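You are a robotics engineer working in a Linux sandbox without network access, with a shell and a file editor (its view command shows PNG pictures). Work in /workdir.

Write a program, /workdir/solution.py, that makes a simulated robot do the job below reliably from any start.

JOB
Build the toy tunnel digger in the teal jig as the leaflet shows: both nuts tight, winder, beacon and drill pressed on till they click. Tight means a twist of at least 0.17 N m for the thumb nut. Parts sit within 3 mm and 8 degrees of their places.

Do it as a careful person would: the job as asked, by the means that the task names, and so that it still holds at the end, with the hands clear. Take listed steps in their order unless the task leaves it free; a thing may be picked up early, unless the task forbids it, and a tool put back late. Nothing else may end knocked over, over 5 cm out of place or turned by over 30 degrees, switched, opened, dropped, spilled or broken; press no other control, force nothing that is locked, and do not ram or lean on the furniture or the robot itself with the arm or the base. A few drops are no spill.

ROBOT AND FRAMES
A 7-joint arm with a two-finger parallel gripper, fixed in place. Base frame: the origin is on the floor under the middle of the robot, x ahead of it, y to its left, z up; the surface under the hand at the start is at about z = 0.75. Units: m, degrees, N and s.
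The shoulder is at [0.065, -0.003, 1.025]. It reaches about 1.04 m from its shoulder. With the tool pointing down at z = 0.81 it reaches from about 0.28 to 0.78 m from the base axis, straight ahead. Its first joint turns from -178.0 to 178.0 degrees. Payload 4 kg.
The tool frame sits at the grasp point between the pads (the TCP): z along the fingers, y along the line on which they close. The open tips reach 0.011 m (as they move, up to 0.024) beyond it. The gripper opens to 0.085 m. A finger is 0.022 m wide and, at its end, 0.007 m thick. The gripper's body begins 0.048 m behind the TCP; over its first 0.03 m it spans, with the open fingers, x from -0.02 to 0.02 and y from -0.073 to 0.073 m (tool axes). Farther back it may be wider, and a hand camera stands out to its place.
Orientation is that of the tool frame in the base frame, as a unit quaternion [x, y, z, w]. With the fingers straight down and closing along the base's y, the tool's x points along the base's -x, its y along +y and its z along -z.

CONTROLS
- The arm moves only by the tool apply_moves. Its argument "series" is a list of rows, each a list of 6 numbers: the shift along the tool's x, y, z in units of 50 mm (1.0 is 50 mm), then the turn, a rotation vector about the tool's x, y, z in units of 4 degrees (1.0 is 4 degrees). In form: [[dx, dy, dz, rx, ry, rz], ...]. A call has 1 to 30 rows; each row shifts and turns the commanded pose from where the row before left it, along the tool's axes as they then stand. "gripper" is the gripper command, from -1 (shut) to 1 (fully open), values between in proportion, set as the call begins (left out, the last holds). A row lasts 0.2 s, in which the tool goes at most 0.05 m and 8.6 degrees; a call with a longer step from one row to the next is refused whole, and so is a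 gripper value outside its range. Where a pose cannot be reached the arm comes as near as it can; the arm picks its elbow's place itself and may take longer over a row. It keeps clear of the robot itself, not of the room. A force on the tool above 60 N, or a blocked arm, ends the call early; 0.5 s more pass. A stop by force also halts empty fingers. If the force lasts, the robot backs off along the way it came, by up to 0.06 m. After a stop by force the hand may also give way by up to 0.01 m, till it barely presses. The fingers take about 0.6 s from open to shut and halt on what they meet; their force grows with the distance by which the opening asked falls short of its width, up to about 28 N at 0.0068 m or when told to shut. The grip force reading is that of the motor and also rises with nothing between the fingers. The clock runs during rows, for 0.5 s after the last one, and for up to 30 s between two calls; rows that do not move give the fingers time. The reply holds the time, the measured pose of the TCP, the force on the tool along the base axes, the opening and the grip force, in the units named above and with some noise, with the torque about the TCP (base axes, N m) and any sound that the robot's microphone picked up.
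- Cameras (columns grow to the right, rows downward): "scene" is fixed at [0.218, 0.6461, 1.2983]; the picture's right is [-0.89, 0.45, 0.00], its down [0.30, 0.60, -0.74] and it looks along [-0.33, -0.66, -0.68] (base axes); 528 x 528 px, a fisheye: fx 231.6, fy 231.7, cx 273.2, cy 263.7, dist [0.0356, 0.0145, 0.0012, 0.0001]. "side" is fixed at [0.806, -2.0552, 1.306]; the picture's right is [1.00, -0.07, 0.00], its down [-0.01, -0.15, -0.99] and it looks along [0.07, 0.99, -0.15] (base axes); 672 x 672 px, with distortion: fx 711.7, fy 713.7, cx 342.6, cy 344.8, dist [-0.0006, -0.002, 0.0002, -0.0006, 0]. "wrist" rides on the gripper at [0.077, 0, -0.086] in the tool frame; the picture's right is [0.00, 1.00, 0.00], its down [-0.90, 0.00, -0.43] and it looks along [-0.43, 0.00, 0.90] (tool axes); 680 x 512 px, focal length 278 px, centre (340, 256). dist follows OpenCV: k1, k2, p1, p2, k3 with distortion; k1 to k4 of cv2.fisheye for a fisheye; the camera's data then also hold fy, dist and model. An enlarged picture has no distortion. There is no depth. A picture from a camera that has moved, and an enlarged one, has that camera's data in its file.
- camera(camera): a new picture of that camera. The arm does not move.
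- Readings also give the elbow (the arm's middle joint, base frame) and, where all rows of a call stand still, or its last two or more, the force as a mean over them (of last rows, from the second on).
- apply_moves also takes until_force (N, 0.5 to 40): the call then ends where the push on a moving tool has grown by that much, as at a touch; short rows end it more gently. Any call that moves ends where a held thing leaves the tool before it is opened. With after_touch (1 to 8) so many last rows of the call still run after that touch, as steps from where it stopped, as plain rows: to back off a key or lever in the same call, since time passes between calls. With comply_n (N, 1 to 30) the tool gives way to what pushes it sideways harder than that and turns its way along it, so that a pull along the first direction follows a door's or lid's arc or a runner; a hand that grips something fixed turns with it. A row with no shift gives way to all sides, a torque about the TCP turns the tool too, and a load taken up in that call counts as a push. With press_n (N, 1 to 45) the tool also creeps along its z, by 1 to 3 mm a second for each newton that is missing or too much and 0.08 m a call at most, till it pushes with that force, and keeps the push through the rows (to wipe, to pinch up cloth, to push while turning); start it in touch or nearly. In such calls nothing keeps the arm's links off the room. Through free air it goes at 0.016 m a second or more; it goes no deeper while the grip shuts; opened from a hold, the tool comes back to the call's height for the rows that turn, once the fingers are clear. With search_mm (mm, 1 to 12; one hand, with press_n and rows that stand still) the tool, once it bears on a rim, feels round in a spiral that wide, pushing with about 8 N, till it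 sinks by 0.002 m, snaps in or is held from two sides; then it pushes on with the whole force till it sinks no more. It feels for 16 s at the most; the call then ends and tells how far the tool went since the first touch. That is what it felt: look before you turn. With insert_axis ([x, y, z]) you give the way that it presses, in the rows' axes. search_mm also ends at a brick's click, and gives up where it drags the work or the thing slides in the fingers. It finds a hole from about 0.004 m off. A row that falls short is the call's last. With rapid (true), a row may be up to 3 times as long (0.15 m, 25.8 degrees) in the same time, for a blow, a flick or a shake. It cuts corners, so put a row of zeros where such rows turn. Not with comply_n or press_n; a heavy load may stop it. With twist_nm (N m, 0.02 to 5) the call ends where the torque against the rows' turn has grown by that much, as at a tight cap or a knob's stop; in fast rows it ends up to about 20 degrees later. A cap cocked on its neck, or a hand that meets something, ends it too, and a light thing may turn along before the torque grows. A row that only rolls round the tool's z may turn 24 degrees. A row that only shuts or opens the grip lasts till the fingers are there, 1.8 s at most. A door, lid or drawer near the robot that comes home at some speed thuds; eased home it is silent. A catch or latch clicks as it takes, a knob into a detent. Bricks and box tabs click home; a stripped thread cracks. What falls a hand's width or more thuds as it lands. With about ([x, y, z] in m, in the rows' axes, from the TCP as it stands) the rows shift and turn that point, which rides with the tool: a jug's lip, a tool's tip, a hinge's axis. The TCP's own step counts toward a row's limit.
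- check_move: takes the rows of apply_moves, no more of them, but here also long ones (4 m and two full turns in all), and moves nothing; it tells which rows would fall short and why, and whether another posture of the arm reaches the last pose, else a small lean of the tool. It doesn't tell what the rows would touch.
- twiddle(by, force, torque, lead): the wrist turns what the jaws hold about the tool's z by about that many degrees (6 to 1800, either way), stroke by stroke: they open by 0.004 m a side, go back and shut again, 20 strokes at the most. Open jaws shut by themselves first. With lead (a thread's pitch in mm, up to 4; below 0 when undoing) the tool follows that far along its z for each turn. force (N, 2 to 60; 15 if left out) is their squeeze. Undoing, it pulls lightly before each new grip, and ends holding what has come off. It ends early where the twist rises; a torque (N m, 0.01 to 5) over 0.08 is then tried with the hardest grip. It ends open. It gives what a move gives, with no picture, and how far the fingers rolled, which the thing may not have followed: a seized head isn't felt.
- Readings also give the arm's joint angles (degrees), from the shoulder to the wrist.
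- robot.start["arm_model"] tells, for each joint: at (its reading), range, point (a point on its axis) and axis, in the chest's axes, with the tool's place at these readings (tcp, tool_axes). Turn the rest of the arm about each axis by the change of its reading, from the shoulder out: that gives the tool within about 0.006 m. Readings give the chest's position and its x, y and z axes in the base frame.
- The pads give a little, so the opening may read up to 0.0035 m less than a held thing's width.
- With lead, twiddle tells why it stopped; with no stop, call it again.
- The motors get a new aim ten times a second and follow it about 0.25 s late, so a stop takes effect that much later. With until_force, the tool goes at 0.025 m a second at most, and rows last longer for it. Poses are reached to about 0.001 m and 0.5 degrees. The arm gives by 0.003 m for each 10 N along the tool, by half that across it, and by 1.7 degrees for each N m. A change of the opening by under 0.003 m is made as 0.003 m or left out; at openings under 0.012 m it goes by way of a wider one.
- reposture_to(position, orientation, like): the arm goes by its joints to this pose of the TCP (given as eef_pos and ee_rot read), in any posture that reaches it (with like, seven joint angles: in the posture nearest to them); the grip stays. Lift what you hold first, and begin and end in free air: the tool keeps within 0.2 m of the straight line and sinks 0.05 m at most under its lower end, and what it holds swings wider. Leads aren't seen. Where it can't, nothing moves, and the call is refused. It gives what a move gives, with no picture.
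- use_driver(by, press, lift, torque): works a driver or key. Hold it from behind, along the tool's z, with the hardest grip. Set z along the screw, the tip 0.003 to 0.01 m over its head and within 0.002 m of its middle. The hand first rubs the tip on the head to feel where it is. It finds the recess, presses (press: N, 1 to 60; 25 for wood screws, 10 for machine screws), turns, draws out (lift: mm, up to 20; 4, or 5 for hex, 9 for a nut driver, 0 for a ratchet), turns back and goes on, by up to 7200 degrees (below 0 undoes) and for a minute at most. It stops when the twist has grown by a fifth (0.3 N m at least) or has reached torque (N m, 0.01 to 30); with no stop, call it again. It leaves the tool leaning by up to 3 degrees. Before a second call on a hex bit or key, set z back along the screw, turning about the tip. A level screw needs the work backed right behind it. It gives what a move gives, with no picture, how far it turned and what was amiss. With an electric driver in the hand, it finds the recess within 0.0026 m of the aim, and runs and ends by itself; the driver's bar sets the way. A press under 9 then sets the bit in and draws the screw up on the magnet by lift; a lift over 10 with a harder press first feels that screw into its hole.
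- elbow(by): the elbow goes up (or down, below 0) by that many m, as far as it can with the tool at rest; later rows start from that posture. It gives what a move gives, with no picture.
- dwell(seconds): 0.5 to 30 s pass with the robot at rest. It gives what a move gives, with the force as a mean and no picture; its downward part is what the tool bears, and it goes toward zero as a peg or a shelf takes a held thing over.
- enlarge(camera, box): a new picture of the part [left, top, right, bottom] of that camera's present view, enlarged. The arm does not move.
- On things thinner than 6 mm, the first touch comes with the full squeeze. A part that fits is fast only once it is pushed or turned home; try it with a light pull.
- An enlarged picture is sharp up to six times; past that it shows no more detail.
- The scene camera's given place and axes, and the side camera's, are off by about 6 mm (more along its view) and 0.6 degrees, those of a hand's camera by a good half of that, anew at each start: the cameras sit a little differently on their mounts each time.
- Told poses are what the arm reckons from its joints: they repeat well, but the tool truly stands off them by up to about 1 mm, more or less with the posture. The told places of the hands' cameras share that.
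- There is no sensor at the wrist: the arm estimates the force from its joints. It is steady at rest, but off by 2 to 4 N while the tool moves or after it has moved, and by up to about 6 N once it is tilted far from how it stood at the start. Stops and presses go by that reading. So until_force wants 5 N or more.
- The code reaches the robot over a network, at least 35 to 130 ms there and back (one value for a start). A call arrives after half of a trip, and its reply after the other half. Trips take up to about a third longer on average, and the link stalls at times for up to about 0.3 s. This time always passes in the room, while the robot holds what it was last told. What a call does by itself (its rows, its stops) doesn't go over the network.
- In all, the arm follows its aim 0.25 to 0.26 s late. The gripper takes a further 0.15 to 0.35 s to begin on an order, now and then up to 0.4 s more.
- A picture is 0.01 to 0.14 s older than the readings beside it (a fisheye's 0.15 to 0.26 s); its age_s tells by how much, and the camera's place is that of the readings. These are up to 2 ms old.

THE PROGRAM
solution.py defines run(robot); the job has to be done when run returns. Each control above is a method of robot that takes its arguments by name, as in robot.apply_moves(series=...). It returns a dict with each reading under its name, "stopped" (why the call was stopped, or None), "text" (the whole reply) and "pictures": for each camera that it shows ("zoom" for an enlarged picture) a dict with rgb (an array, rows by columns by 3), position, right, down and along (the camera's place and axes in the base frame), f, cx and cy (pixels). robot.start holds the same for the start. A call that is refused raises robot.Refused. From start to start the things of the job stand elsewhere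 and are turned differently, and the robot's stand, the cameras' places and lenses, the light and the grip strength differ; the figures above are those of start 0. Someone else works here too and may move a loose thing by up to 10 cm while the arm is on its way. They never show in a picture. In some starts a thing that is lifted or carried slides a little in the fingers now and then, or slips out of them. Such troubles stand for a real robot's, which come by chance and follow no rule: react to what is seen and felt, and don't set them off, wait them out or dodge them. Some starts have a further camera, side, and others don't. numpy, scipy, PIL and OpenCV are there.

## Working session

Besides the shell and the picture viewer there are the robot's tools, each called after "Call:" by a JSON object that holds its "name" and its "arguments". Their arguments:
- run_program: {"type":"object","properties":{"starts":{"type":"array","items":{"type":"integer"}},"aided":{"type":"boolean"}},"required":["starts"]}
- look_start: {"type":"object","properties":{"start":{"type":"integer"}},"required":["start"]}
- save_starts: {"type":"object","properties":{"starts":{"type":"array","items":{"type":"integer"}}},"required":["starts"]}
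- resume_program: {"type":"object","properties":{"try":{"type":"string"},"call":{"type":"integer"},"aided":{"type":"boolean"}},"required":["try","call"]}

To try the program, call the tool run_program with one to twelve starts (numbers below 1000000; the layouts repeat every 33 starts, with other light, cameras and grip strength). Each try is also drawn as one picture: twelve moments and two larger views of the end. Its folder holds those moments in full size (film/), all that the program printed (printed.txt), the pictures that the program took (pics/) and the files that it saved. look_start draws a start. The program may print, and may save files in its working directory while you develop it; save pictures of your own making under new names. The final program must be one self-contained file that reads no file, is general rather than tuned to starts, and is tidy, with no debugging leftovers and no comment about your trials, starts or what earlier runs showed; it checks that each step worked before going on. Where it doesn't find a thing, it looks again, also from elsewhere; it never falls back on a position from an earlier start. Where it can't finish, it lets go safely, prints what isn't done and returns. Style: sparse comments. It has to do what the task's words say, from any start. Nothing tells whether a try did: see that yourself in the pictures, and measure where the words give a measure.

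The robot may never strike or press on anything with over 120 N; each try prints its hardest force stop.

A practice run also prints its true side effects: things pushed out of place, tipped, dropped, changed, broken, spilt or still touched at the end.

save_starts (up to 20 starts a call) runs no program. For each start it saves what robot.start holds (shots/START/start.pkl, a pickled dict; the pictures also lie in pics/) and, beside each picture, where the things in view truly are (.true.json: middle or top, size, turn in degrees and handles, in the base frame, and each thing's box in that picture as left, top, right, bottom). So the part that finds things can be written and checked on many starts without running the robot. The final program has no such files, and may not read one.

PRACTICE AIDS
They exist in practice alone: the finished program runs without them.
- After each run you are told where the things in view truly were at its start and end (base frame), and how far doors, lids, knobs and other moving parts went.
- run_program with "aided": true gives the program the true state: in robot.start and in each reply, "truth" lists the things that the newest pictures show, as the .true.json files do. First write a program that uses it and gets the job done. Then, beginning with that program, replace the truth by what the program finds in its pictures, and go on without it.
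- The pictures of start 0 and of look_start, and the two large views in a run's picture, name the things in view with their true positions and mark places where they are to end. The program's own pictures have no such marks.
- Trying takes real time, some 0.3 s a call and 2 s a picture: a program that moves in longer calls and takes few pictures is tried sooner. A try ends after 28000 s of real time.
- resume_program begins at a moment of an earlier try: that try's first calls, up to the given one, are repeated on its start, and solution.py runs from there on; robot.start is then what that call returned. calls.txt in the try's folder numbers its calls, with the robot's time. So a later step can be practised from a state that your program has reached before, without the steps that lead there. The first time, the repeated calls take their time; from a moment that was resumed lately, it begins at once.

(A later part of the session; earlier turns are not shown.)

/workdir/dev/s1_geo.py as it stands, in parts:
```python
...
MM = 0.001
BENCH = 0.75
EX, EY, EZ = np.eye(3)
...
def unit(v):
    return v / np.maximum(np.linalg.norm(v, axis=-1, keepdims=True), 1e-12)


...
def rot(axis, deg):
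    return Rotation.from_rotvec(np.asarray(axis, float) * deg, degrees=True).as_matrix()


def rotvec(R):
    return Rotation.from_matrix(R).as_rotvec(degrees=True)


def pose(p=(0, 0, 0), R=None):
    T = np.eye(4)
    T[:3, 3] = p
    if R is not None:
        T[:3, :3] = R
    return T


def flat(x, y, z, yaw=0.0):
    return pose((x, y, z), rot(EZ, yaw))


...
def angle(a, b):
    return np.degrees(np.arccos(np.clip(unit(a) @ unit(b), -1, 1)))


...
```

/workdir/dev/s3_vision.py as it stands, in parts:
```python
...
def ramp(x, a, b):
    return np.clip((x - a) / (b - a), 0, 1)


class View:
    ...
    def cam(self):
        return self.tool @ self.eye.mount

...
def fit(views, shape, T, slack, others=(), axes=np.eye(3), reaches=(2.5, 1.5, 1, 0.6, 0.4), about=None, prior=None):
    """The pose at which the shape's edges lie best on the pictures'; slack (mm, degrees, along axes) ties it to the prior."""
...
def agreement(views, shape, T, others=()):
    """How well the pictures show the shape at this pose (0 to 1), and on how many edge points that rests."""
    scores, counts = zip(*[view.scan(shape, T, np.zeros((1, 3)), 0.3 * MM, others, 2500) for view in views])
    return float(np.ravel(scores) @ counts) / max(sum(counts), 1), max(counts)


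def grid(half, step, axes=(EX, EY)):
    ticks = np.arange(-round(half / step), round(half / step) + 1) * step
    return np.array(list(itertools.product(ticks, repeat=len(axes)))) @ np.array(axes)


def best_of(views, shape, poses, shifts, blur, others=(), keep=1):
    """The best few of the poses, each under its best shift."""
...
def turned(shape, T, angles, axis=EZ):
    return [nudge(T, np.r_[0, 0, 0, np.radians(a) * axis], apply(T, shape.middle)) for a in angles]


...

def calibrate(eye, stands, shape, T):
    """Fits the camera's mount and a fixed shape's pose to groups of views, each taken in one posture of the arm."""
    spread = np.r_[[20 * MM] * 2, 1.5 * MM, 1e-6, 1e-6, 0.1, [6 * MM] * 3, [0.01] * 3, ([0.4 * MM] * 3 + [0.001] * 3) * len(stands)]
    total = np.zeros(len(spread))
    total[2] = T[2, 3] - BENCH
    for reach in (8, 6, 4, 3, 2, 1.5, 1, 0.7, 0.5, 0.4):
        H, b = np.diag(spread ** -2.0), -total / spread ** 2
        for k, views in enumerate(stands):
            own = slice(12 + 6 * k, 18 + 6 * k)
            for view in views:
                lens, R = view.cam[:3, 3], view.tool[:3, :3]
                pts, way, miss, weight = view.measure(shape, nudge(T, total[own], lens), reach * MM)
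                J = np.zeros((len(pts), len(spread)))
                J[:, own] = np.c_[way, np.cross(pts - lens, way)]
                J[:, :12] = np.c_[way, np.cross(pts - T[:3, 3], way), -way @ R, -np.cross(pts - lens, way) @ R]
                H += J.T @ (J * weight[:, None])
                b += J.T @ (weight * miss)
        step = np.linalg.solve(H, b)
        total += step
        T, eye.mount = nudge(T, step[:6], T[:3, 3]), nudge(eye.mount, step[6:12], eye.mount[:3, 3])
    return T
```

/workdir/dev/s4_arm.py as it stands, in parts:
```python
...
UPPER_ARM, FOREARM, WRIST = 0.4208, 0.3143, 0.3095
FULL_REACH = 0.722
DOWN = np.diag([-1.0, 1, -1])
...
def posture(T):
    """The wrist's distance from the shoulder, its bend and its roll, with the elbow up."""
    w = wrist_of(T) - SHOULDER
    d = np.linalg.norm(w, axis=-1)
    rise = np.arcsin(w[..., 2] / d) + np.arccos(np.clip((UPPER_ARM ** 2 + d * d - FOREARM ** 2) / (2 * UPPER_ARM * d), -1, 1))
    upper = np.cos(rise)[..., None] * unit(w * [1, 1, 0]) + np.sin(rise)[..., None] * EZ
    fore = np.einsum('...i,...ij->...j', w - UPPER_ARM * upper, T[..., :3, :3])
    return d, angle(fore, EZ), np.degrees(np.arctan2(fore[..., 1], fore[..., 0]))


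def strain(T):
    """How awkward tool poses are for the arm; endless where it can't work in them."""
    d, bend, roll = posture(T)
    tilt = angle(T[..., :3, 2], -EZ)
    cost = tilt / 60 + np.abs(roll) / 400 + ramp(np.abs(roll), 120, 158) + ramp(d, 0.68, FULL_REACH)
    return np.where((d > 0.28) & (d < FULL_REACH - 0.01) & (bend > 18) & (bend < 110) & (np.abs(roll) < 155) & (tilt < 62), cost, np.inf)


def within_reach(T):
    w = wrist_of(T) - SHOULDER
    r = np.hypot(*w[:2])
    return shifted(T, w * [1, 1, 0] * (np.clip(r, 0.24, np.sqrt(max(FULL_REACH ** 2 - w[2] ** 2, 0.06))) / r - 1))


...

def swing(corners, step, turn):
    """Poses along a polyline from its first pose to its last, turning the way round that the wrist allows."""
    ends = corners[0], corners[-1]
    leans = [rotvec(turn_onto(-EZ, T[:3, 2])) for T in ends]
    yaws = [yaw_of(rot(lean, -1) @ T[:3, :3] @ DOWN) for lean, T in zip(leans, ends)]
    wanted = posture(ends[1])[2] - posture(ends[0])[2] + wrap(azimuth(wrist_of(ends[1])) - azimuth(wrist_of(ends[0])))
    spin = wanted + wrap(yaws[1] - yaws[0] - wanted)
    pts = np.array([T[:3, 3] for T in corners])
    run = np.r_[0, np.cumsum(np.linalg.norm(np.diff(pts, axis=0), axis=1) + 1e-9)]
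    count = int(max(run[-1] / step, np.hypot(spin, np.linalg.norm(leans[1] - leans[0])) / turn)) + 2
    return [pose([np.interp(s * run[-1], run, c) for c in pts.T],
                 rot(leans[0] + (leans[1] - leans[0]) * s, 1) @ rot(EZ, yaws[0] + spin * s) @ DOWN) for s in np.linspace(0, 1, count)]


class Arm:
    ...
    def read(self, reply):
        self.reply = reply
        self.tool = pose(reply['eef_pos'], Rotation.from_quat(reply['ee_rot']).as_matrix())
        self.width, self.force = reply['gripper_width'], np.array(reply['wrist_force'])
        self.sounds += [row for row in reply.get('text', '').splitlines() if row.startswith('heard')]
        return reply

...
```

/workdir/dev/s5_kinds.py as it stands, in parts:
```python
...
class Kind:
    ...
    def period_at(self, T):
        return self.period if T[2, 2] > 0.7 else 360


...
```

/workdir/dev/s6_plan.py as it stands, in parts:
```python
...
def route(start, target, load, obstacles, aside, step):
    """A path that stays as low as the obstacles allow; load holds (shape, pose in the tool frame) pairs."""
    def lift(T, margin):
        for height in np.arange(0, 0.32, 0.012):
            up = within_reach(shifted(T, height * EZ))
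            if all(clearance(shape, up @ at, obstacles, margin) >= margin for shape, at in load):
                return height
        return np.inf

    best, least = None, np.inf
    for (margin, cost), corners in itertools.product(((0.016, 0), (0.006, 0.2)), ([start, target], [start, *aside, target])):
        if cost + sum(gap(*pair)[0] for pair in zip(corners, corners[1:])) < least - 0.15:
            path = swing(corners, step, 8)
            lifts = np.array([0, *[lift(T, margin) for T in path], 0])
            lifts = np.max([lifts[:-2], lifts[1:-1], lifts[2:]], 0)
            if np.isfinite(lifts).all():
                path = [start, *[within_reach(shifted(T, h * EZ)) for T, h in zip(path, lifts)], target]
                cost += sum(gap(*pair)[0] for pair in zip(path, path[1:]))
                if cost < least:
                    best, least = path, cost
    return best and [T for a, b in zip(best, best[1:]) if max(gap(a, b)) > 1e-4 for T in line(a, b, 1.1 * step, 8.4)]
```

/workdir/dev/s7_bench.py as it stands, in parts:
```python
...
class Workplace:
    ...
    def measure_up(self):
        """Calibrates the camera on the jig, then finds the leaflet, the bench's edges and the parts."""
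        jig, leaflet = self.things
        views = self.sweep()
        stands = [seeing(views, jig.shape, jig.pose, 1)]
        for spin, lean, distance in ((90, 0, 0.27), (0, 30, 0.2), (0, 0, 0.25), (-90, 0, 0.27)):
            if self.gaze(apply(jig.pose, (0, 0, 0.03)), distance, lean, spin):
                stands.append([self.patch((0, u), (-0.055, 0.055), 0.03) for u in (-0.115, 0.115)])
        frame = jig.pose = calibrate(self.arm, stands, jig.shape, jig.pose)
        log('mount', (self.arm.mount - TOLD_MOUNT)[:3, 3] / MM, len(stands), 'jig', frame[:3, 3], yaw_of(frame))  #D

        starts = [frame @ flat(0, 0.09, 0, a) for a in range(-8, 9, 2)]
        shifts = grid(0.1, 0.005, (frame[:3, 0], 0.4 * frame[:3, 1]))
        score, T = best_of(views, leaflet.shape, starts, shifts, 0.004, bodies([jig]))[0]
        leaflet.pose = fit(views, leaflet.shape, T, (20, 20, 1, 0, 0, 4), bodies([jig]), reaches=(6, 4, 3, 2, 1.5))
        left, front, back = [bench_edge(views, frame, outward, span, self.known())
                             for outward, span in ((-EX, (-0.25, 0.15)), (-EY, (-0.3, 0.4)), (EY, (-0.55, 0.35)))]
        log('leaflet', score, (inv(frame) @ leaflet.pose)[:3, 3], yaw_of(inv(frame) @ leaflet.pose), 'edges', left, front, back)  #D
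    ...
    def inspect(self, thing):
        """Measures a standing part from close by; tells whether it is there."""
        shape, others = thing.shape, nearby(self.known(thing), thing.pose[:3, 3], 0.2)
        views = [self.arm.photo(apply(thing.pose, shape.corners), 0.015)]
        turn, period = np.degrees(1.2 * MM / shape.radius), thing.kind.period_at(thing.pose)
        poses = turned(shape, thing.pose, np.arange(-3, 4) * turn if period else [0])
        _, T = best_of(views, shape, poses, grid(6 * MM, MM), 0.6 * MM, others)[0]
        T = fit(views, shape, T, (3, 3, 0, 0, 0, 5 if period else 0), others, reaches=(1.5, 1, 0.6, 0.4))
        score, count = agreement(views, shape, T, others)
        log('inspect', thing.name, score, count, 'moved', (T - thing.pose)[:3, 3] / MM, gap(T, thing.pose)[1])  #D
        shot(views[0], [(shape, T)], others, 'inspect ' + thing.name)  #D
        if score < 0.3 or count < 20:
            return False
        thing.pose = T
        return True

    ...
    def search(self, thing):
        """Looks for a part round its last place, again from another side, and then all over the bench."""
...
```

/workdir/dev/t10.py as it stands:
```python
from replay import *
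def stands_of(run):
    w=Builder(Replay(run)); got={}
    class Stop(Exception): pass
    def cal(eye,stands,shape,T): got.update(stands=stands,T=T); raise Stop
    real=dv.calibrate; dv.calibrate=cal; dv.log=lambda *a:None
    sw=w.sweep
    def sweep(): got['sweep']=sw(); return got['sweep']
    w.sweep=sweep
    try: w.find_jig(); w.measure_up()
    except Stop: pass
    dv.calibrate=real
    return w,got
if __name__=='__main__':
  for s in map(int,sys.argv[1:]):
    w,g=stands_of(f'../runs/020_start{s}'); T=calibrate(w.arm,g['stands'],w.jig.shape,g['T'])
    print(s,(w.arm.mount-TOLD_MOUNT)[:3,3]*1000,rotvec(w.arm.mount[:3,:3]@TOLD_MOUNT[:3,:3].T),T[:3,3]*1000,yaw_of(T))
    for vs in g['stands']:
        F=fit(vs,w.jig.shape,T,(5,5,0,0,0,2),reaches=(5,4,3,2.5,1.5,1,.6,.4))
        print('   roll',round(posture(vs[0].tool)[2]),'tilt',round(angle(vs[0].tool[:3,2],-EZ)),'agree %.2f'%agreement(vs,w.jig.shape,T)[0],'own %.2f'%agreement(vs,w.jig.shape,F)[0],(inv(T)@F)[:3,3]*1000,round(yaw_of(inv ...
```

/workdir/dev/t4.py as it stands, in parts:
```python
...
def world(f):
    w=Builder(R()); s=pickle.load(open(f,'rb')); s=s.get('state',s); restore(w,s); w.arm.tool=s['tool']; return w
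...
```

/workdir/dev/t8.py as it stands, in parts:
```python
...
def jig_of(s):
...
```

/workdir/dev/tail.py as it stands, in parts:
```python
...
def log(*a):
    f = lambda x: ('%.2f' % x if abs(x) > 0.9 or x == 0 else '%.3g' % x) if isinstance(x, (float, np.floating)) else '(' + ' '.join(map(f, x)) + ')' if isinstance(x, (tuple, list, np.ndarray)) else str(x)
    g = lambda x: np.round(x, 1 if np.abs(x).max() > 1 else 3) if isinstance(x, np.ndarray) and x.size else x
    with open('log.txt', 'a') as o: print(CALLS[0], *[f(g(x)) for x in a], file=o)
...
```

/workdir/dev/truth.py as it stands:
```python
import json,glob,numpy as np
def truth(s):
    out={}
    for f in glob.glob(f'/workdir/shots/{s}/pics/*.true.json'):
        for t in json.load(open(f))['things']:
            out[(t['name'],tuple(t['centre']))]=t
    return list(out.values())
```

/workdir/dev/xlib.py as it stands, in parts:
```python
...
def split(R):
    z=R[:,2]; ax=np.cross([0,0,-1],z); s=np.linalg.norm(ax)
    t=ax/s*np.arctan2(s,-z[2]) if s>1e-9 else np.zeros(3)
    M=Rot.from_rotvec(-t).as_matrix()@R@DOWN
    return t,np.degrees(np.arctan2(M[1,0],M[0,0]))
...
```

View /workdir/runs/020_start10/film.png

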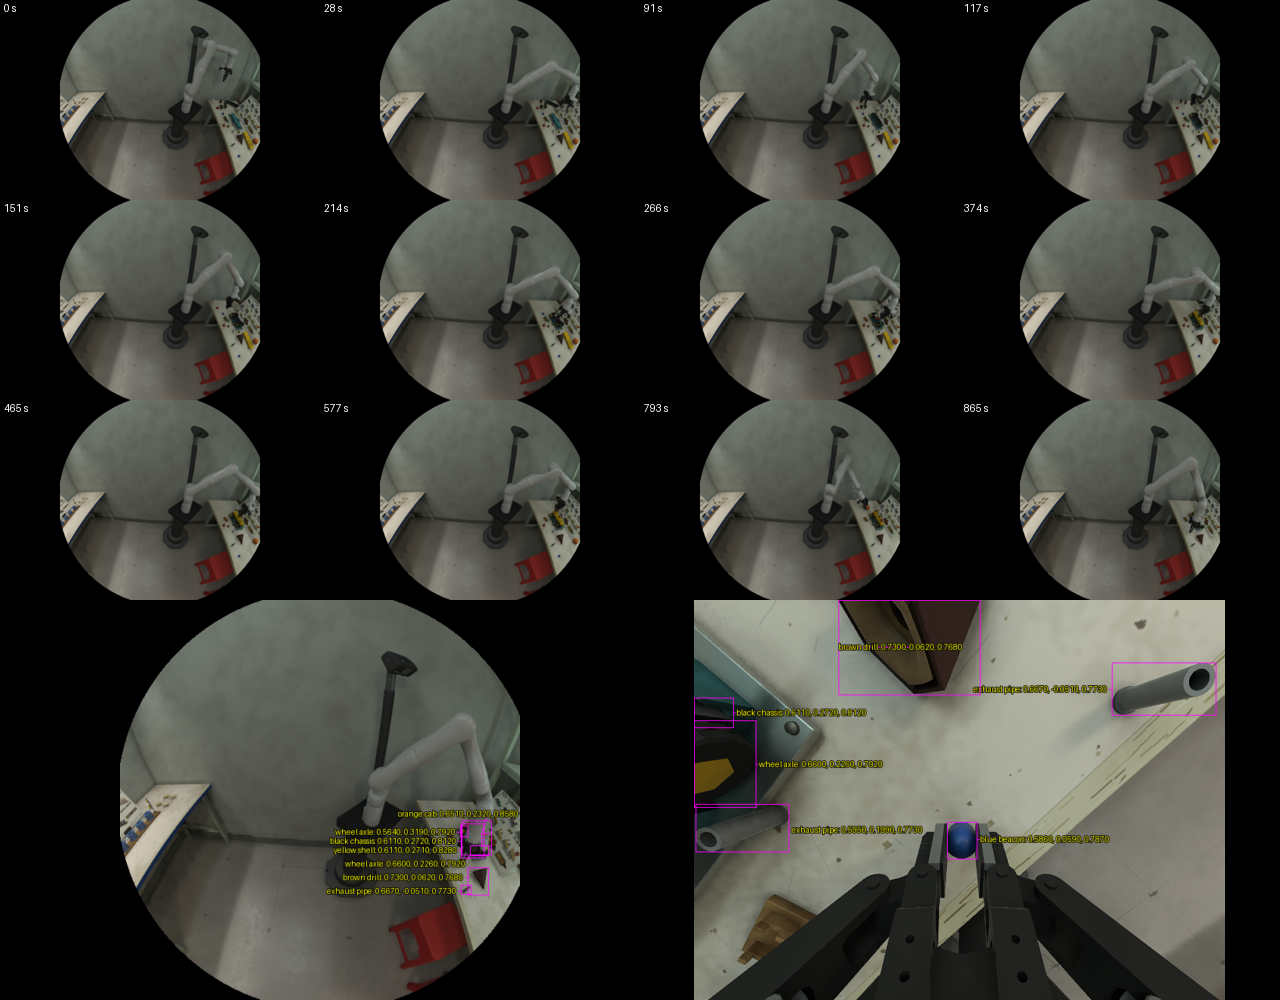

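```bash
cd /workdir/dev; python - <<'E'
from t8 import *
out=[]
for s in range(33):
    J=jig_of(s)[0]
    if s in (0,1,3,7,10,16): J=world(f'../runs/020_start{s}/state_.pkl').jig.pose
    out.append((round(float(max(posture(J@flat(u,0,.0835+.015+.0238)@pose(R=DOWN))[0] for u in (0,-.082))),3),s))
print(sorted(out)[::-1][:14])
E
grep -h "tool's z of" ../runs/020_start3/replies.txt | awk '$1>=369 && $1<=390' | python3 -c "
import sys,re
for l in sys.stdin:
    m=re.search(r\"'eef_pos': (\[.*?\]).*'wrist_force': (\[.*?\]).*'joint angles': (\[.*?\])\",l); print(l.split('}')[0][:52].replace('apply_moves',''),*m.groups())"; grep -E 'placed|support' ../runs/020_start10/log.txt | cut -c1-120 | sed 's/ free.*//; s/ roll.*//'
```

```text
[(0.714, 29), (0.714, 18), (0.711, 21), (0.71, 3), (0.699, 22), (0.698, 16), (0.695, 9), (0.693, 1), (0.692, 0), (0.681, 25), (0.68, 12), (0.676, 15), (0.669, 7), (0.667, 24)]
369  {'series': 1, 'gripper': -0.29411764 [0.3033, 0.646, 0.9086] [1.0, -1.2, -0.4] [71.1, 63.6, 10.1, 25.3, -9.3, 91.7, -21.4]
370  {'series': 15 [0.3063, 0.6463, 0.8917] [0.2, -1.1, 0.1] [68.6, 63.6, -2.2, 28.5, 2.0, 87.8, 65.7]
371  {'series': 2 [0.3063, 0.6462, 0.8724] [-0.3, -1.0, 1.6] [68.5, 64.0, -2.3, 31.2, 2.1, 84.7, 65.6]
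372  {'series': 1, 'gripper': -1.0 [0.3063, 0.6463, 0.8728] [-0.2, -0.8, 2.1] [68.5, 63.9, -2.3, 31.2, 2.1, 84.7, 65.6]
373  {'series': 13, 'twist_nm': 0.25 [0.3044, 0.6482, 0.8722] [-1.2, 2.3, 0.5] [79.9, 67.0, 48.4, 32.2, -43.7, 90.1, -101.3]
374  {'series': 1, 'gripper': -0.29411764 [0.3061, 0.6467, 0.8719] [-0.4, -0.9, -0.2] [79.9, 66.9, 48.3, 32.6, -43.6, 89.9, -101.0]
375  {'series': 1 [0.3062, 0.6464, 0.8797] [0.0, -0.8, -0.6] [79.6, 66.6, 48.3, 31.7, -43.4, 90.9, -101.4]
376  {'series': 13 [0.3068, 0.6469, 0.8807] [-0.1, -1.0, 0.0] [61.4, 67.3, -38.0, 29.0, 34.6, 89.0, 56.8]
377  {'series': 2 [0.306, 0.6471, 0.8711] [1.3, -0.5, 0.7] [61.3, 67.7, -37.8, 30.0, 34.5, 87.8, 56.3]
378  {'series': 1, 'gripper': -1.0 [0.306, 0.6472, 0.8714] [1.2, -0.4, 1.1] [61.3, 67.6, -37.8, 30.0, 34.5, 87.8, 56.3]
379  {'series': 13, 'twist_nm': 0.25 [0.3058, 0.6474, 0.871] [-1.2, 1.9, -0.5] [78.7, 66.0, 41.5, 32.4, -37.3, 88.3, -102.6]
380  {'series': 1, 'gripper': -0.29411764 [0.3066, 0.6467, 0.8713] [-0.5, -0.7, 1.1] [78.6, 65.8, 41.4, 32.8, -37.2, 88.2, -102.5]
381  {'series': 1 [0.3062, 0.6463, 0.8797] [-0.3, -1.9, 0.8] [78.4, 65.5, 41.3, 31.9, -37.1, 89.2, -102.9]
382  {'series': 13 [0.307, 0.6466, 0.8794] [0.1, -0.6, -0.9] [60.9, 67.9, -41.7, 29.0, 38.2, 89.5, 56.0]
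383  {'series': 2 [0.3062, 0.6466, 0.8705] [-0.1, -0.1, 0.9] [60.6, 68.2, -41.5, 30.3, 38.1, 88.2, 55.3]
384  {'series': 1, 'gripper': -1.0 [0.3062, 0.6467, 0.871] [-0.2, -0.1, 1.0] [60.6, 68.1, -41.5, 30.3, 38.1, 88.2, 55.2]
385  {'series': 13, 'twist_nm': 0.25 [0.3053, 0.6477, 0.8706] [-2.3, 1.1, -0.3] [78.3, 65.9, 40.0, 32.3, -36.2, 88.2, -102.9]
386  {'series': 1, 'gripper': -0.29411764 [0.3061, 0.6468, 0.871] [-0.3, -1.0, -0.7] [78.3, 65.8, 40.0, 32.6, -36.0, 88.1, -102.9]
387  {'series': 1 [0.3062, 0.6463, 0.8788] [-0.5, -1.1, -0.4] [78.1, 65.4, 39.9, 31.8, -35.9, 89.1, -103.2]
388  {'series': 13 [0.3064, 0.6466, 0.8792] [-0.1, -0.3, 0.3] [61.8, 67.3, -36.8, 28.7, 33.6, 89.1, 57.1]
389  {'series': 2 [0.306, 0.647, 0.8704] [0.5, -1.1, 0.9] [61.6, 67.7, -36.5, 29.6, 33.5, 88.0, 56.6]
390  {'series': 1, 'gripper': -1.0 [0.3059, 0.647, 0.8705] [0.5, -1.1, 1.1] [61.6, 67.7, -36.5, 29.6, 33.5, 88.0, 56.6]
37 support jig 0.708 275 (-0.286 -0.616 -0.00) -0.0289 tilt 12.15
44 placed chassis 0.57 1785 (0.279 0.447 0.093) -0.0165
54 support chassis 0.612 690 (-0.546 -0.303 0.00) 0.0789 tilt 0.115
61 placed axle 0.476 307 (0.338 -0.033 0.118) -0.576
74 support chassis 0.596 943 (0.342 0.295 0.00) 0.038 tilt 0.362
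81 placed axle 0.568 298 (0.311 0.107 0.141) -0.612
95 support chassis 0.643 409 (0.086 0.213 0.00) -0.174 tilt 0.115
103 placed motor 0.859 218 (-1.70 -0.9 0.1) 0.157
113 support chassis 0.642 638 (-0.7 -1.10 0.00) 0.2 tilt 0.115
120 placed red gear 0.247 439 (-0.068 -0.327 0.009) 4.19
130 support chassis 0.598 770 (0.12 -0.076 0.00) 0.101 tilt 0.256
137 placed blue gear 0.61 346 (-0.537 -0.625 0.073) 4.50
147 support chassis 0.558 649 (-0.534 -0.168 0.00) -0.256 tilt 0.115
154 placed shaft 0.596 312 (0.306 -0.897 0.013) 0.0283
166 support chassis 0.00 0 (0.00 0.00 0.00) -2.42e-14 tilt 23.75
169 support chassis 0.469 477 (0.656 0.086 0.00) -0.251 tilt 23.79
177 placed shell 0.779 647 (-0.7 -1.30 0.1) 0.0759
189 support chassis 0.00 0 (0.025 0.097 0.00) 0.001 tilt 11.87
192 support chassis 0.762 43 (0.004 0.018 0.00) -0.115 tilt 11.56
200 placed nut 0.824 153 (0.231 0.361 0.039) -1.27e-09
292 placed nut 0.866 120 (0.574 -0.287 0.021) 4.96e-10
302 support chassis 0.00 0 (0.2 -0.301 -0.00) -0.00111 tilt 0.256
304 support chassis 0.235 162 (0.2 -1.60 -0.00) 0.792 tilt 0.256
312 placed nut 0.809 150 (0.125 0.3 0.037) -5.99e-10
410 placed nut 0.822 120 (0.765 0.568 0.024) 3.32e-10
422 support motor 0.066 19 (0.181 -0.145 -0.00) 0.00209 tilt 0.162
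424 support motor 0.158 26 (1.00 0.1 -0.00) -0.00806 tilt 0.115
434 placed winder 0.646 192 (-0.073 0.566 0.029) 1.33
444 support shell 0.237 216 (0.99 -0.199 -0.00) -0.448 tilt 0.256
452 placed seat 0.771 106 (1.50 1.60 -0.00) -1.44
495 support shell 0.414 273 (1.30 -0.1 -0.00) 0.296 tilt 0.256
503 placed cab 0.352 358 (-0.96 0.641 0.024) 0.398
```

```bash
cd /workdir/dev; python - <<'E'
s=open('s3_vision.py').read()
a=s.index("def calibrate(")
s=s[:a]+'''def settle(views, shape, T, spread, turn, others=(), about=None):
    """The shape's pose when it stands level with T, within spread (m) and turn (degrees) of it."""
    step, seen = max(spread / 10, 0.6 * MM), min(shape.radius, 0.06)
    count = int(np.radians(turn) * seen / (1.5 * step) + 0.5)
    _, T = best_of(views, shape, turned(shape, T, np.linspace(-turn, turn, 2 * count + 1) * (count > 0)), grid(spread, step), 0.6 * step, others)[0]
    return fit(views, shape, T, (3, 3, 0, 0, 0, turn), others, reaches=(step / MM + 0.7, 1, 0.6, 0.4), about=about)


def calibrate(eye, stands, shape, T):
    """Fits the camera's mount and a fixed shape's pose to groups of views, each taken in one posture of the arm."""
    seen = [(views, settle(views, shape, T, 0.025, 3)) for views in stands]
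    seen = [(views, S) for views, S in seen if agreement(views, shape, S)[0] > 0.2]
    spread = np.r_[[20 * MM] * 2, 1.5 * MM, 1e-6, 1e-6, 0.1, [6 * MM] * 3, [0.01] * 3, ([0.4 * MM] * 3 + [0.001] * 3) * len(seen)]
    total = np.zeros(len(spread))
    total[2] = T[2, 3] - BENCH
    for k, (views, S) in enumerate(seen):
        lens, R = views[0].cam[:3, 3], S[:3, :3] @ T[:3, :3].T
        total[12 + 6 * k:18 + 6 * k] = *(S[:3, 3] - lens - R @ (T[:3, 3] - lens)), *np.radians(rotvec(R))
    for reach in (2.5, 2.5, 2, 1.5, 1, 0.7, 0.5, 0.4):
        H, b = np.diag(spread ** -2.0), -total / spread ** 2
        for k, (views, _) in enumerate(seen):
'''+s[s.index("            own = slice(12 + 6 * k"):]
open('s3_vision.py','w').write(s)

s=open('s4_arm.py').read()
s=s.replace('''    """The wrist's distance from the shoulder, its bend and its roll, with the elbow up."""''','''    """With the elbow up: the wrist's distance from the shoulder, its bend, its roll and how far it bends downward."""''')
s=s.replace('''    fore = np.einsum('...i,...ij->...j', w - UPPER_ARM * upper, T[..., :3, :3])
    return d, angle(fore, EZ), np.degrees(np.arctan2(fore[..., 1], fore[..., 0]))
''','''    fore = unit(w - UPPER_ARM * upper)
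    down = (np.cross(unit(np.cross(EZ, w)), fore) * T[..., :3, 2]).sum(-1)
    fore = np.einsum('...i,...ij->...j', fore, T[..., :3, :3])
    return d, angle(fore, EZ), np.degrees(np.arctan2(fore[..., 1], fore[..., 0])), down
''')
s=s.replace('''    d, bend, roll = posture(T)
''','''    d, bend, roll, down = posture(T)
''')
s=s.replace('''    cost = tilt / 60 + np.abs(roll) / 400 + ramp(np.abs(roll), 120, 158) + ramp(d, 0.68, FULL_REACH)
    return np.where((d > 0.28) & (d < FULL_REACH - 0.01) & (bend > 18) & (bend < 110) & (np.abs(roll) < 155) & (tilt < 62), cost, np.inf)
''','''    cost = tilt / 60 + np.abs(roll) / 400 + ramp(np.abs(roll), 120, 158) + ramp(d, 0.68, FULL_REACH) + ramp(down, 0.45, 0.15)
    works = (d > 0.28) & (d < FULL_REACH - 0.01) & (bend > 22) & (bend < 110) & (np.abs(roll) < 155) & (tilt < 62) & (down > 0.15)
    return np.where(works, cost, np.inf)


def passable(path):
    """Whether the wrist keeps away from its straight position and its stops."""
    _, bend, roll, down = posture(np.array(path))
    return bend.min() > 19 and down.min() > 0.1 and np.abs(roll).max() < 168
''')
s=s.replace('''def swing(corners, step, turn):
    """Poses along a polyline from its first pose to its last, turning the way round that the wrist allows."""''','''def swing(corners, step, turn, upright):
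    """Poses along a polyline, turning the way round that the wrist allows; upright (0 to 1) lessens the lean midway."""''')
s=s.replace("rot(leans[0] + (leans[1] - leans[0]) * s, 1) @","rot(leans[0] + (leans[1] - leans[0]) * s, 1 - upright * np.sin(np.pi * s)) @")
s=s.replace("np.hypot(spin, np.linalg.norm(leans[1] - leans[0])) / turn)) + 2","np.hypot(spin, np.linalg.norm(leans[1] - leans[0]) + 90 * upright) / turn)) + 2")
open('s4_arm.py','w').write(s)

s=open('s6_plan.py').read()
s=s.replace('''            path = swing(corners, step, 8)
''','''            ways = (swing(corners, step, 8, upright) for upright in (0, 0.4, 0.8))
            path = next((way for way in ways if passable([within_reach(T) for T in way[1:-1]] or [target])), None)
            if path is None:
                continue
''')
open('s6_plan.py','w').write(s)

s=open('s7_bench.py').read()
a=s.index("        turn, period = np.degrees(1.2"); b=s.index("        log('inspect'")
s=s[:a]+'''        period, fits = thing.kind.period_at(thing.pose), []
        for k, start in enumerate(turned(shape, thing.pose, np.arange(0, period or 1, 90))):
            T = settle(views, shape, start, 8 * MM, min(np.degrees(5 * MM / shape.radius), period / 2), others)
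            score, count = agreement(views, shape, T, others)
            fits.append((score * (0.93 if k else 1), count, T))
        score, count, T = max(fits, key=lambda f: f[0])
'''+s[b:]
s=s.replace("log('inspect', thing.name, score, count,","log('inspect', thing.name, [round(f[0], 2) for f in fits], count,")
s=s.replace("((90, 0, 0.27), (0, 30, 0.2), (0, 0, 0.25), (-90, 0, 0.27))","((90, 0, 0.27), (0, 28, 0.27), (0, 0, 0.22), (-90, 0, 0.27))")
s=s.replace("len(stands), 'jig'","[round(agreement(v, jig.shape, frame)[0], 2) for v in stands], 'jig'")
open('s7_bench.py','w').write(s)
E
python t10.py 0 7 16 3
```

```text
Traceback (most recent call last):
  File "/workdir/dev/t10.py", line 16, in <module>
    w,g=stands_of(f'../runs/020_start{s}'); T=calibrate(w.arm,g['stands'],w.jig.shape,g['T'])
        ~~~~~~~~~^^^^^^^^^^^^^^^^^^^^^^^^^
  File "/workdir/dev/t10.py", line 10, in stands_of
    try: w.find_jig(); w.measure_up()
                       ~~~~~~~~~~~~^^
  File "/workdir/dev/s7_bench.py", line 94, in measure_up
    if self.gaze(apply(jig.pose, (0, 0, 0.03)), distance, lean, spin):
       ~~~~~~~~~^^^^^^^^^^^^^^^^^^^^^^^^^^^^^^^^^^^^^^^^^^^^^^^^^^^^^
  File "/workdir/dev/s7_bench.py", line 50, in gaze
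    self.travel(T)
    ~~~~~~~~~~~^^^
  File "/workdir/dev/s7_bench.py", line 42, in travel
    raise Trouble('the arm was stopped on its way')
dv.Trouble: the arm was stopped on its way
```

```bash
cd /workdir/dev && wc -l s*.py tail.py && cat mk.sh && cat s1_geo.py s2_models.py
```

```text
  213 s1_geo.py
  114 s2_models.py
  300 s3_vision.py
  171 s4_arm.py
  133 s5_kinds.py
  125 s6_plan.py
  299 s7_bench.py
  203 s8_job.py
   58 tail.py
 1616 total
#!/bin/bash
# mk.sh UNTIL [RESUME]
cd /workdir/dev; (cat s[1-8]_*.py tail.py; echo "UNTIL=${1:-17}"; echo "RESUME='${2}'"; cat extra.py 2>/dev/null) > ../solution.py; python -m py_compile ../solution.py
"""Builds the toy tunnel digger in the teal jig.

Every part is a set of convex solids. These are fitted to the edges in wrist camera pictures to find a part on the bench,
in the fingers or on the toy, and they also serve to plan grasps that touch nothing else.
Jig frame: x along the jig toward the drill, y away from the robot, z up from the bench.
"""
import collections
import functools
import itertools

import cv2
import numpy as np
from scipy.spatial import ConvexHull
from scipy.spatial.transform import Rotation

cv2.setNumThreads(1)

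MM = 0.001
BENCH = 0.75
EX, EY, EZ = np.eye(3)


# ---------------------------------------------------------------- geometry

def unit(v):
    return v / np.maximum(np.linalg.norm(v, axis=-1, keepdims=True), 1e-12)


def wrap(deg, period=360.0):
    return (deg + period / 2) % period - period / 2


def rot(axis, deg):
    return Rotation.from_rotvec(np.asarray(axis, float) * deg, degrees=True).as_matrix()


def rotvec(R):
    return Rotation.from_matrix(R).as_rotvec(degrees=True)


def pose(p=(0, 0, 0), R=None):
    T = np.eye(4)
    T[:3, 3] = p
    if R is not None:
        T[:3, :3] = R
    return T


def flat(x, y, z, yaw=0.0):
    return pose((x, y, z), rot(EZ, yaw))


def inv(T):
    return pose(-T[:3, :3].T @ T[:3, 3], T[:3, :3].T)


def apply(T, pts):
    return np.asarray(pts) @ T[:3, :3].T + T[:3, 3]


def shifted(T, d):
    return pose(T[:3, 3] + d, T[:3, :3])


def yaw_of(T):
    return np.degrees(np.arctan2(T[1, 0], T[0, 0]))


def angle(a, b):
    return np.degrees(np.arccos(np.clip(unit(a) @ unit(b), -1, 1)))


def gap(A, B):
    return np.linalg.norm(A[:3, 3] - B[:3, 3]), np.linalg.norm(rotvec(A[:3, :3].T @ B[:3, :3]))


def turn_onto(a, b):
    return rot(unit(np.cross(a, b)), angle(a, b))


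# ---------------------------------------------------------------- shapes (given in mm)

def box(x, y, z, bevel=0.0):
    corners = np.array(list(itertools.product(x, y, z)), float)
    if not bevel:
        return corners
    inward = np.sign(corners.mean(0) - corners) * bevel
    return np.vstack([corners + inward * (1 - e) for e in np.eye(3)])


def along(axis, pts):
    return np.roll(pts, (axis + 1) % 3, axis=1)


def lathe(profile, at=(0, 0), axis=2, n=24):
    a = np.arange(n) * 2 * np.pi / n
    return along(axis, np.vstack([np.c_[at[0] + r * np.cos(a), at[1] + r * np.sin(a), np.full(n, h)] for r, h in profile]))


def rod(r, span, at=(0, 0), axis=2, tip=0.0, n=24):
    top = [(r, span[1] - tip), (r - tip, span[1])] if tip else [(r, span[1])]
    return lathe([(r, span[0])] + top, at, axis, n)


def prism(outline, span, axis):
    return along(axis, np.array([(a, b, h) for h in span for a, b in outline], float))


def mirrored(solids, axis):
    return solids + [pts * (1 - 2 * np.eye(3)[axis]) for pts in solids]


def paint(colour, *solids):
    return [(colour, pts) for pts in solids]


def ring(r, h, at=(0, 0), axis=2, side=1, n=24):
    return lathe([(r, h)], at, axis, n), side * np.eye(3)[axis]


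class Solid:
    def __init__(self, colour, pts):
        self.colour, self.pts = colour, pts * MM
        hull = ConvexHull(pts)
        eq = hull.equations
        face = np.argmax(np.abs(eq[:, None] - eq[None]).max(2) < 1e-5, axis=1)
        self.planes = eq[np.unique(face)] * [1, 1, 1, MM]
        self.triangles = self.pts[hull.simplices]
        self.edges = [(*np.delete(tri, k), eq[i, :3], eq[j, :3])
                      for i, tri in enumerate(hull.simplices) for k, j in enumerate(hull.neighbors[i]) if face[i] < face[j]]


class Shape:
    """Convex solids, with points spread along their edges, along marks drawn on them and over their skin."""

    def __init__(self, solids, marks=(), pitch=1.2, skin=2.5):
        self.solids = [Solid(c, p) for c, p in solids]
        self.corners = np.vstack([s.pts for s in self.solids])
        self.lo, self.hi = self.corners.min(0), self.corners.max(0)
        self.middle, self.radius = (self.lo + self.hi) / 2, np.linalg.norm(self.hi - self.lo) / 2
        self.planes = np.vstack([s.planes for s in self.solids])
        self.first = np.cumsum([0] + [len(s.planes) for s in self.solids[:-1]])
        self.spread_edges(marks, pitch * MM)
        self.spread_skin(skin * MM)
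        pts = np.vstack([[s.pts.mean(0) for s in self.solids], self.corners, self.edge])
        self.probes = pts[np.unique(np.round(pts / (1.6 * pitch * MM)), axis=0, return_index=True)[1]]

    def spread_edges(self, marks, step):
        rows = [(s.pts[i], s.pts[j], n1, n2, n1 @ n2 < 0.55) for s in self.solids for i, j, n1, n2 in s.edges]
        rows += [(a * MM, b * MM, n, n, True) for pts, n in marks for a, b in zip(pts, np.roll(pts, 1, 0))]
        a, b, n1, n2, sharp = map(np.array, zip(*rows))
        count = np.maximum(1, np.round(np.linalg.norm(b - a, axis=1) / step)).astype(int)
        k = np.repeat(np.arange(len(a)), count)
        edge = a[k] + (b - a)[k] * np.concatenate([(np.arange(c) + 0.5) / c for c in count])[:, None]
        keep = np.all([self.depth(edge + (0.15 * p[k] - 0.05 * q[k]) * MM) > 0 for p, q in ((n1, n2), (n2, n1))], 0)
        k = k[keep]
        self.edge, self.tangent, self.n1, self.n2, self.sharp = edge[keep], unit(b - a)[k], n1[k], n2[k], sharp[k]

    def spread_skin(self, step):
        rng = np.random.default_rng(0)
        pts, colours = [], []
        for s in self.solids:
            tri = s.triangles
            area = np.linalg.norm(np.cross(tri[:, 1] - tri[:, 0], tri[:, 2] - tri[:, 0]), axis=1) / 2
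            n = int(area.sum() / step ** 2) + 4
            pts.append(np.einsum('nk,nkd->nd', rng.dirichlet([1, 1, 1], n), tri[rng.choice(len(tri), n, p=area / area.sum())]))
            colours += [s.colour] * n
        pts = np.vstack(pts)
        keep = rng.permutation(np.flatnonzero(self.depth(pts) > -0.1 * MM))
        self.skin, self.skin_colour = pts[keep], np.array(colours)[keep]

    def depth(self, pts):
        """Distance of points from the shape, never too large; below zero inside."""
        return np.maximum.reduceat(pts @ self.planes[:, :3].T + self.planes[:, 3], self.first, axis=1).min(1)

    def bounds(self, T):
        middle, half = apply(T, self.middle), np.abs(T[:3, :3]) @ (self.hi - self.middle)
        return middle - half, middle + half

    def hides(self, pts, eye, grow=-0.15 * MM):
        out = np.zeros(len(pts), bool)
        ray = eye - pts + 1e-9
        ends = (self.lo - abs(grow) - pts) / ray, (self.hi + abs(grow) - pts) / ray
        near = np.minimum(*ends).max(1, initial=0) < np.maximum(*ends).min(1, initial=1)
        if near.any():
            height = pts[near] @ self.planes[:, :3].T + self.planes[:, 3] - grow
            slope = ray[near] @ self.planes[:, :3].T + 1e-12
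            t = -height / slope
            enter = np.maximum.reduceat(np.where(slope < 0, t, 0), self.first, axis=1)
            leave = np.minimum.reduceat(np.where(slope > 0, t, 1), self.first, axis=1)
            out[near] = (np.maximum(enter, 0) < np.minimum(leave, 1)).any(1)
        return out

    def facing_edges(self, eye):
        ray = eye - self.edge
        a, b = (ray * self.n1).sum(1) > 0, (ray * self.n2).sum(1) > 0
        return np.flatnonzero((a != b) | (a & b & self.sharp))


def clearance(shape, T, obstacles, most=0.02):
    """The least distance of a shape from (shape, pose) pairs, up to most."""
    lo, hi = shape.bounds(T)
    for other, place in obstacles:
        a, b = other.bounds(place)
        if (a - hi).max() < most and (lo - b).max() < most:
            between = inv(T) @ place
            for solid, pts in ((shape, apply(between, other.probes)), (other, apply(inv(between), shape.probes))):
                pts = pts[((pts > solid.lo - most) & (pts < solid.hi + most)).all(1)]
                if len(pts):
                    most = min(most, solid.depth(pts).min())
            if most < 0:
                break
    return most


# ---------------------------------------------------------------- the hand, the jig and the parts

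def finger_reach(width):
    return (np.sqrt(57.15 ** 2 - (width / MM / 2 - 5.5) ** 2) - 32.9) * MM


@functools.cache
def hand_at(mm):
    y, z = mm / 2, finger_reach(mm * MM) / MM
    finger = [box((-11, 11), (y, y + 7), (z - 38, z)),
              prism([(y + 7, z - 3), (y + 11, z - 8), (y + 15, z - 36), (y + 7, z - 36)], (-8, 8), 0),
              prism([(y + 5, z - 36), (y + 16, z - 36), (y + 33, z - 50), (y + 33, z - 62), (y / 3 + 46, -102), (20, -102)],
                    (-14, 14), 0),
              prism([(y + 4, z - 42), (y + 10, z - 38), (y + 19, z - 44), (20, -86), (6, -86)], (-19.5, 19.5), 0)]
    body = [box((-20, 20), (-37, 37), (-80, -52)), rod(44, (-350, -76), n=12), box((-58, 0), (-18, 18), (-120, -76)),
            box((30, 102), (-16, 16), (-130, -94)), box((30, 76), (-47, 47), (-168, -130))]
    return Shape(paint('black', *mirrored(finger, 1), *body), pitch=3, skin=30)


def hand_shape(width):
    return hand_at(int(round(width / MM)))


def jig_shape():
    ends = prism([(10, 96), (36.9, 96), (40.2, 98.5), (40.2, 100), (10, 100)], (-19.9, 19.9), 1)
    sides = prism([(28.9, 10), (28.9, 33.7), (30.9, 37.2), (35.9, 37.2), (35.9, 10)], (-24.8, 24.8), 0)
    return Shape(paint('teal', box((-94.8, 94.8), (-23.9, 23.9), (10, 28.1)), *mirrored([ends], 0), *mirrored([sides], 1))
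                 + paint('steel', box((-114.4, 114.4), (-54.2, 54.2), (0, 10))))


def leaflet_shape():
    return Shape(paint('white', prism([(0, 0), (150, 260), (240, 0)], (-210, 210), 0)), pitch=5, skin=20)


def chassis_shape():
    walls = [prism([(10.4, a), (29.5 - 1.3 * p, a), (29.5, a + p), (29.5, b - q), (29.5 - 1.3 * q, b), (10.4, b)], (25.1, 28), 1)
             for a, b, p, q in ((-95, -69.8, 0, 1.9), (-62.2, 62.2, 1.9, 1.9), (69.8, 95, 1.9, 0))]
    walls += [box((-95, 95), (25.1, 28), (3, 10.4)), box((-52, -28), (16.8, 19.2), (3, 10.5))]
    body = [box((-95, 95), (-28, 28), (0, 3)), *mirrored([box((92.1, 95), (-25.1, 25.1), (3, 29.5))], 0)]
    body += [box(x, (-12, 12), (3, 10.5)) for x in ((-61.2, -58.8), (-21.2, -18.8))]
    for x in ((56.1, 59.1), (82.1, 85.1)):
        body.append(box(x, (-12, 12), (3, 33.6)))
        walls.append(prism([(4.5, 33.6), (4.5, 38.6), (6.5, 41.6), (12, 41.6), (12, 33.6)], x, 0))
    studs = ((-82, 69), (0, 69), (33, 35.8))
    return Shape(paint('black', *body, *mirrored(walls, 1), *[rod(5.5, (3, 19.6), (x, 0), n=16) for x, _ in studs])
                 + paint('steel', *[rod(3, (19.6, top), (x, 0), tip=1.3, n=16) for x, top in studs]))


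def axle_shape():
    wheel = lathe([(25.8, 31.1), (26.9, 32.6), (26.9, 42), (25.8, 43.5)], axis=1, n=32)
    return Shape(paint('black', *mirrored([wheel], 1)) + paint('steel', rod(3, (-31.1, 31.1), axis=1, n=16)))


def motor_shape():
    return Shape(paint('white', box((-18, 18), (-16, 16), (0, 44.7), 1.5)) + paint('steel', rod(2.5, (44.7, 65), tip=1, n=16)),
                 [ring(10.6, 16 * side, (24.3, 0), 1, side) for side in (-1, 1)])


def gear_shape(colour, teeth, r, hub):
    half = [(r - 2.8, -2.4), (r, -0.6), (r, 0.6), (r - 2.8, 2.4)]
    pair = prism(half + [(-a, b) for a, b in half], (0, 6), 2)
    return Shape(paint(colour, *[pair @ rot(EZ, 360 * k / teeth) for k in range(teeth // 2)], rod(hub, (6, 22))), [ring(3.5, 22)])


def shaft_shape():
    return Shape(paint('green', rod(11, (-44, -34), axis=0), rod(7, (-26, -5), axis=0), rod(10, (25, 28.5), axis=0),
                       rod(7, (28.5, 44), axis=0, tip=1.2)) + paint('steel', rod(4, (-34, 25), axis=0, n=16)))


def rest_shape():
    posts = [box(x, y, z) for x in ((-32.4, -28.8), (3, 6.6)) for y, z in (((0, 12), (7.5, 18)), ((4.3, 12), (18, 26.5)))]
    return Shape(paint('wood', box((-45, 14), (-20, 20), (0, 7.5)), *mirrored(posts, 1)))


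def shell_shape():
    side = [box((-95, 95), (6.4, 28), (0, 12)), box((42.8, 69.2), (13.2, 17.6), (25.4, 31.2)),
            rod(4, (25.4, 40), (19, 18.5), tip=1.2)]
    return Shape(paint('yellow', box((-95, 95), (-28, 28), (12, 25.4)), box((-95, -92), (-6.4, 6.4), (0, 12)), *mirrored(side, 1),
                       *[box(x, (-17.6, 17.6), (25.4, 31.2)) for x in ((38.4, 42.8), (69.2, 73.6))]),
                 [ring(r, 25.4, (x, 0)) for x, r in ((-82, 3.8), (-40, 4.55), (0, 3.8))])


def winder_shape():
    half = [(15.7, 5), (22.8, 14.9), (30.2, 14.9), (32.5, 12.2)]
    wing = prism(half + [(a, -b) for a, b in half], (-2.4, 2.4), 1)
    return Shape(paint('steel', rod(9, (0, 3.5)), rod(7, (3.5, 15.7)), wing))


def seat_shape():
    return Shape(paint('red', box((-12, 12), (-12, 12), (0, 14.2), 0.9), box((-12, -6), (-12, 12), (0, 30.2), 0.9)))


def cab_shape():
    side = [box((19.3, 22), (-22, 19.3), (0, 15.8)), box((16.3, 22), (16.3, 22), (15.8, 37.1))]
    return Shape(paint('orange', box((-22, 22), (-22, 22), (37.1, 41.7), 0.5), rod(3, (41.7, 48), tip=1, n=16),
                       *[p @ rot(EZ, 90 * k) for p in side for k in range(4)]))


def pipe_shape():
    return Shape(paint('grey', rod(8.5, (0, 3)), rod(7, (3, 46))), [ring(4.55, 46)])


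def nut_shape():
    return Shape(paint('yellow', rod(12.4, (0, 14))), [ring(3.25, 14)])


def beacon_shape():
    return Shape(paint('blue', lathe([(9, 0), (9, 14), (7, 18), (3, 20)])))


def drill_shape():
    return Shape(paint('brown', lathe([(40.5, 0), (2.5, 97.7)], axis=0, n=6) @ rot(EX, 30)))
```

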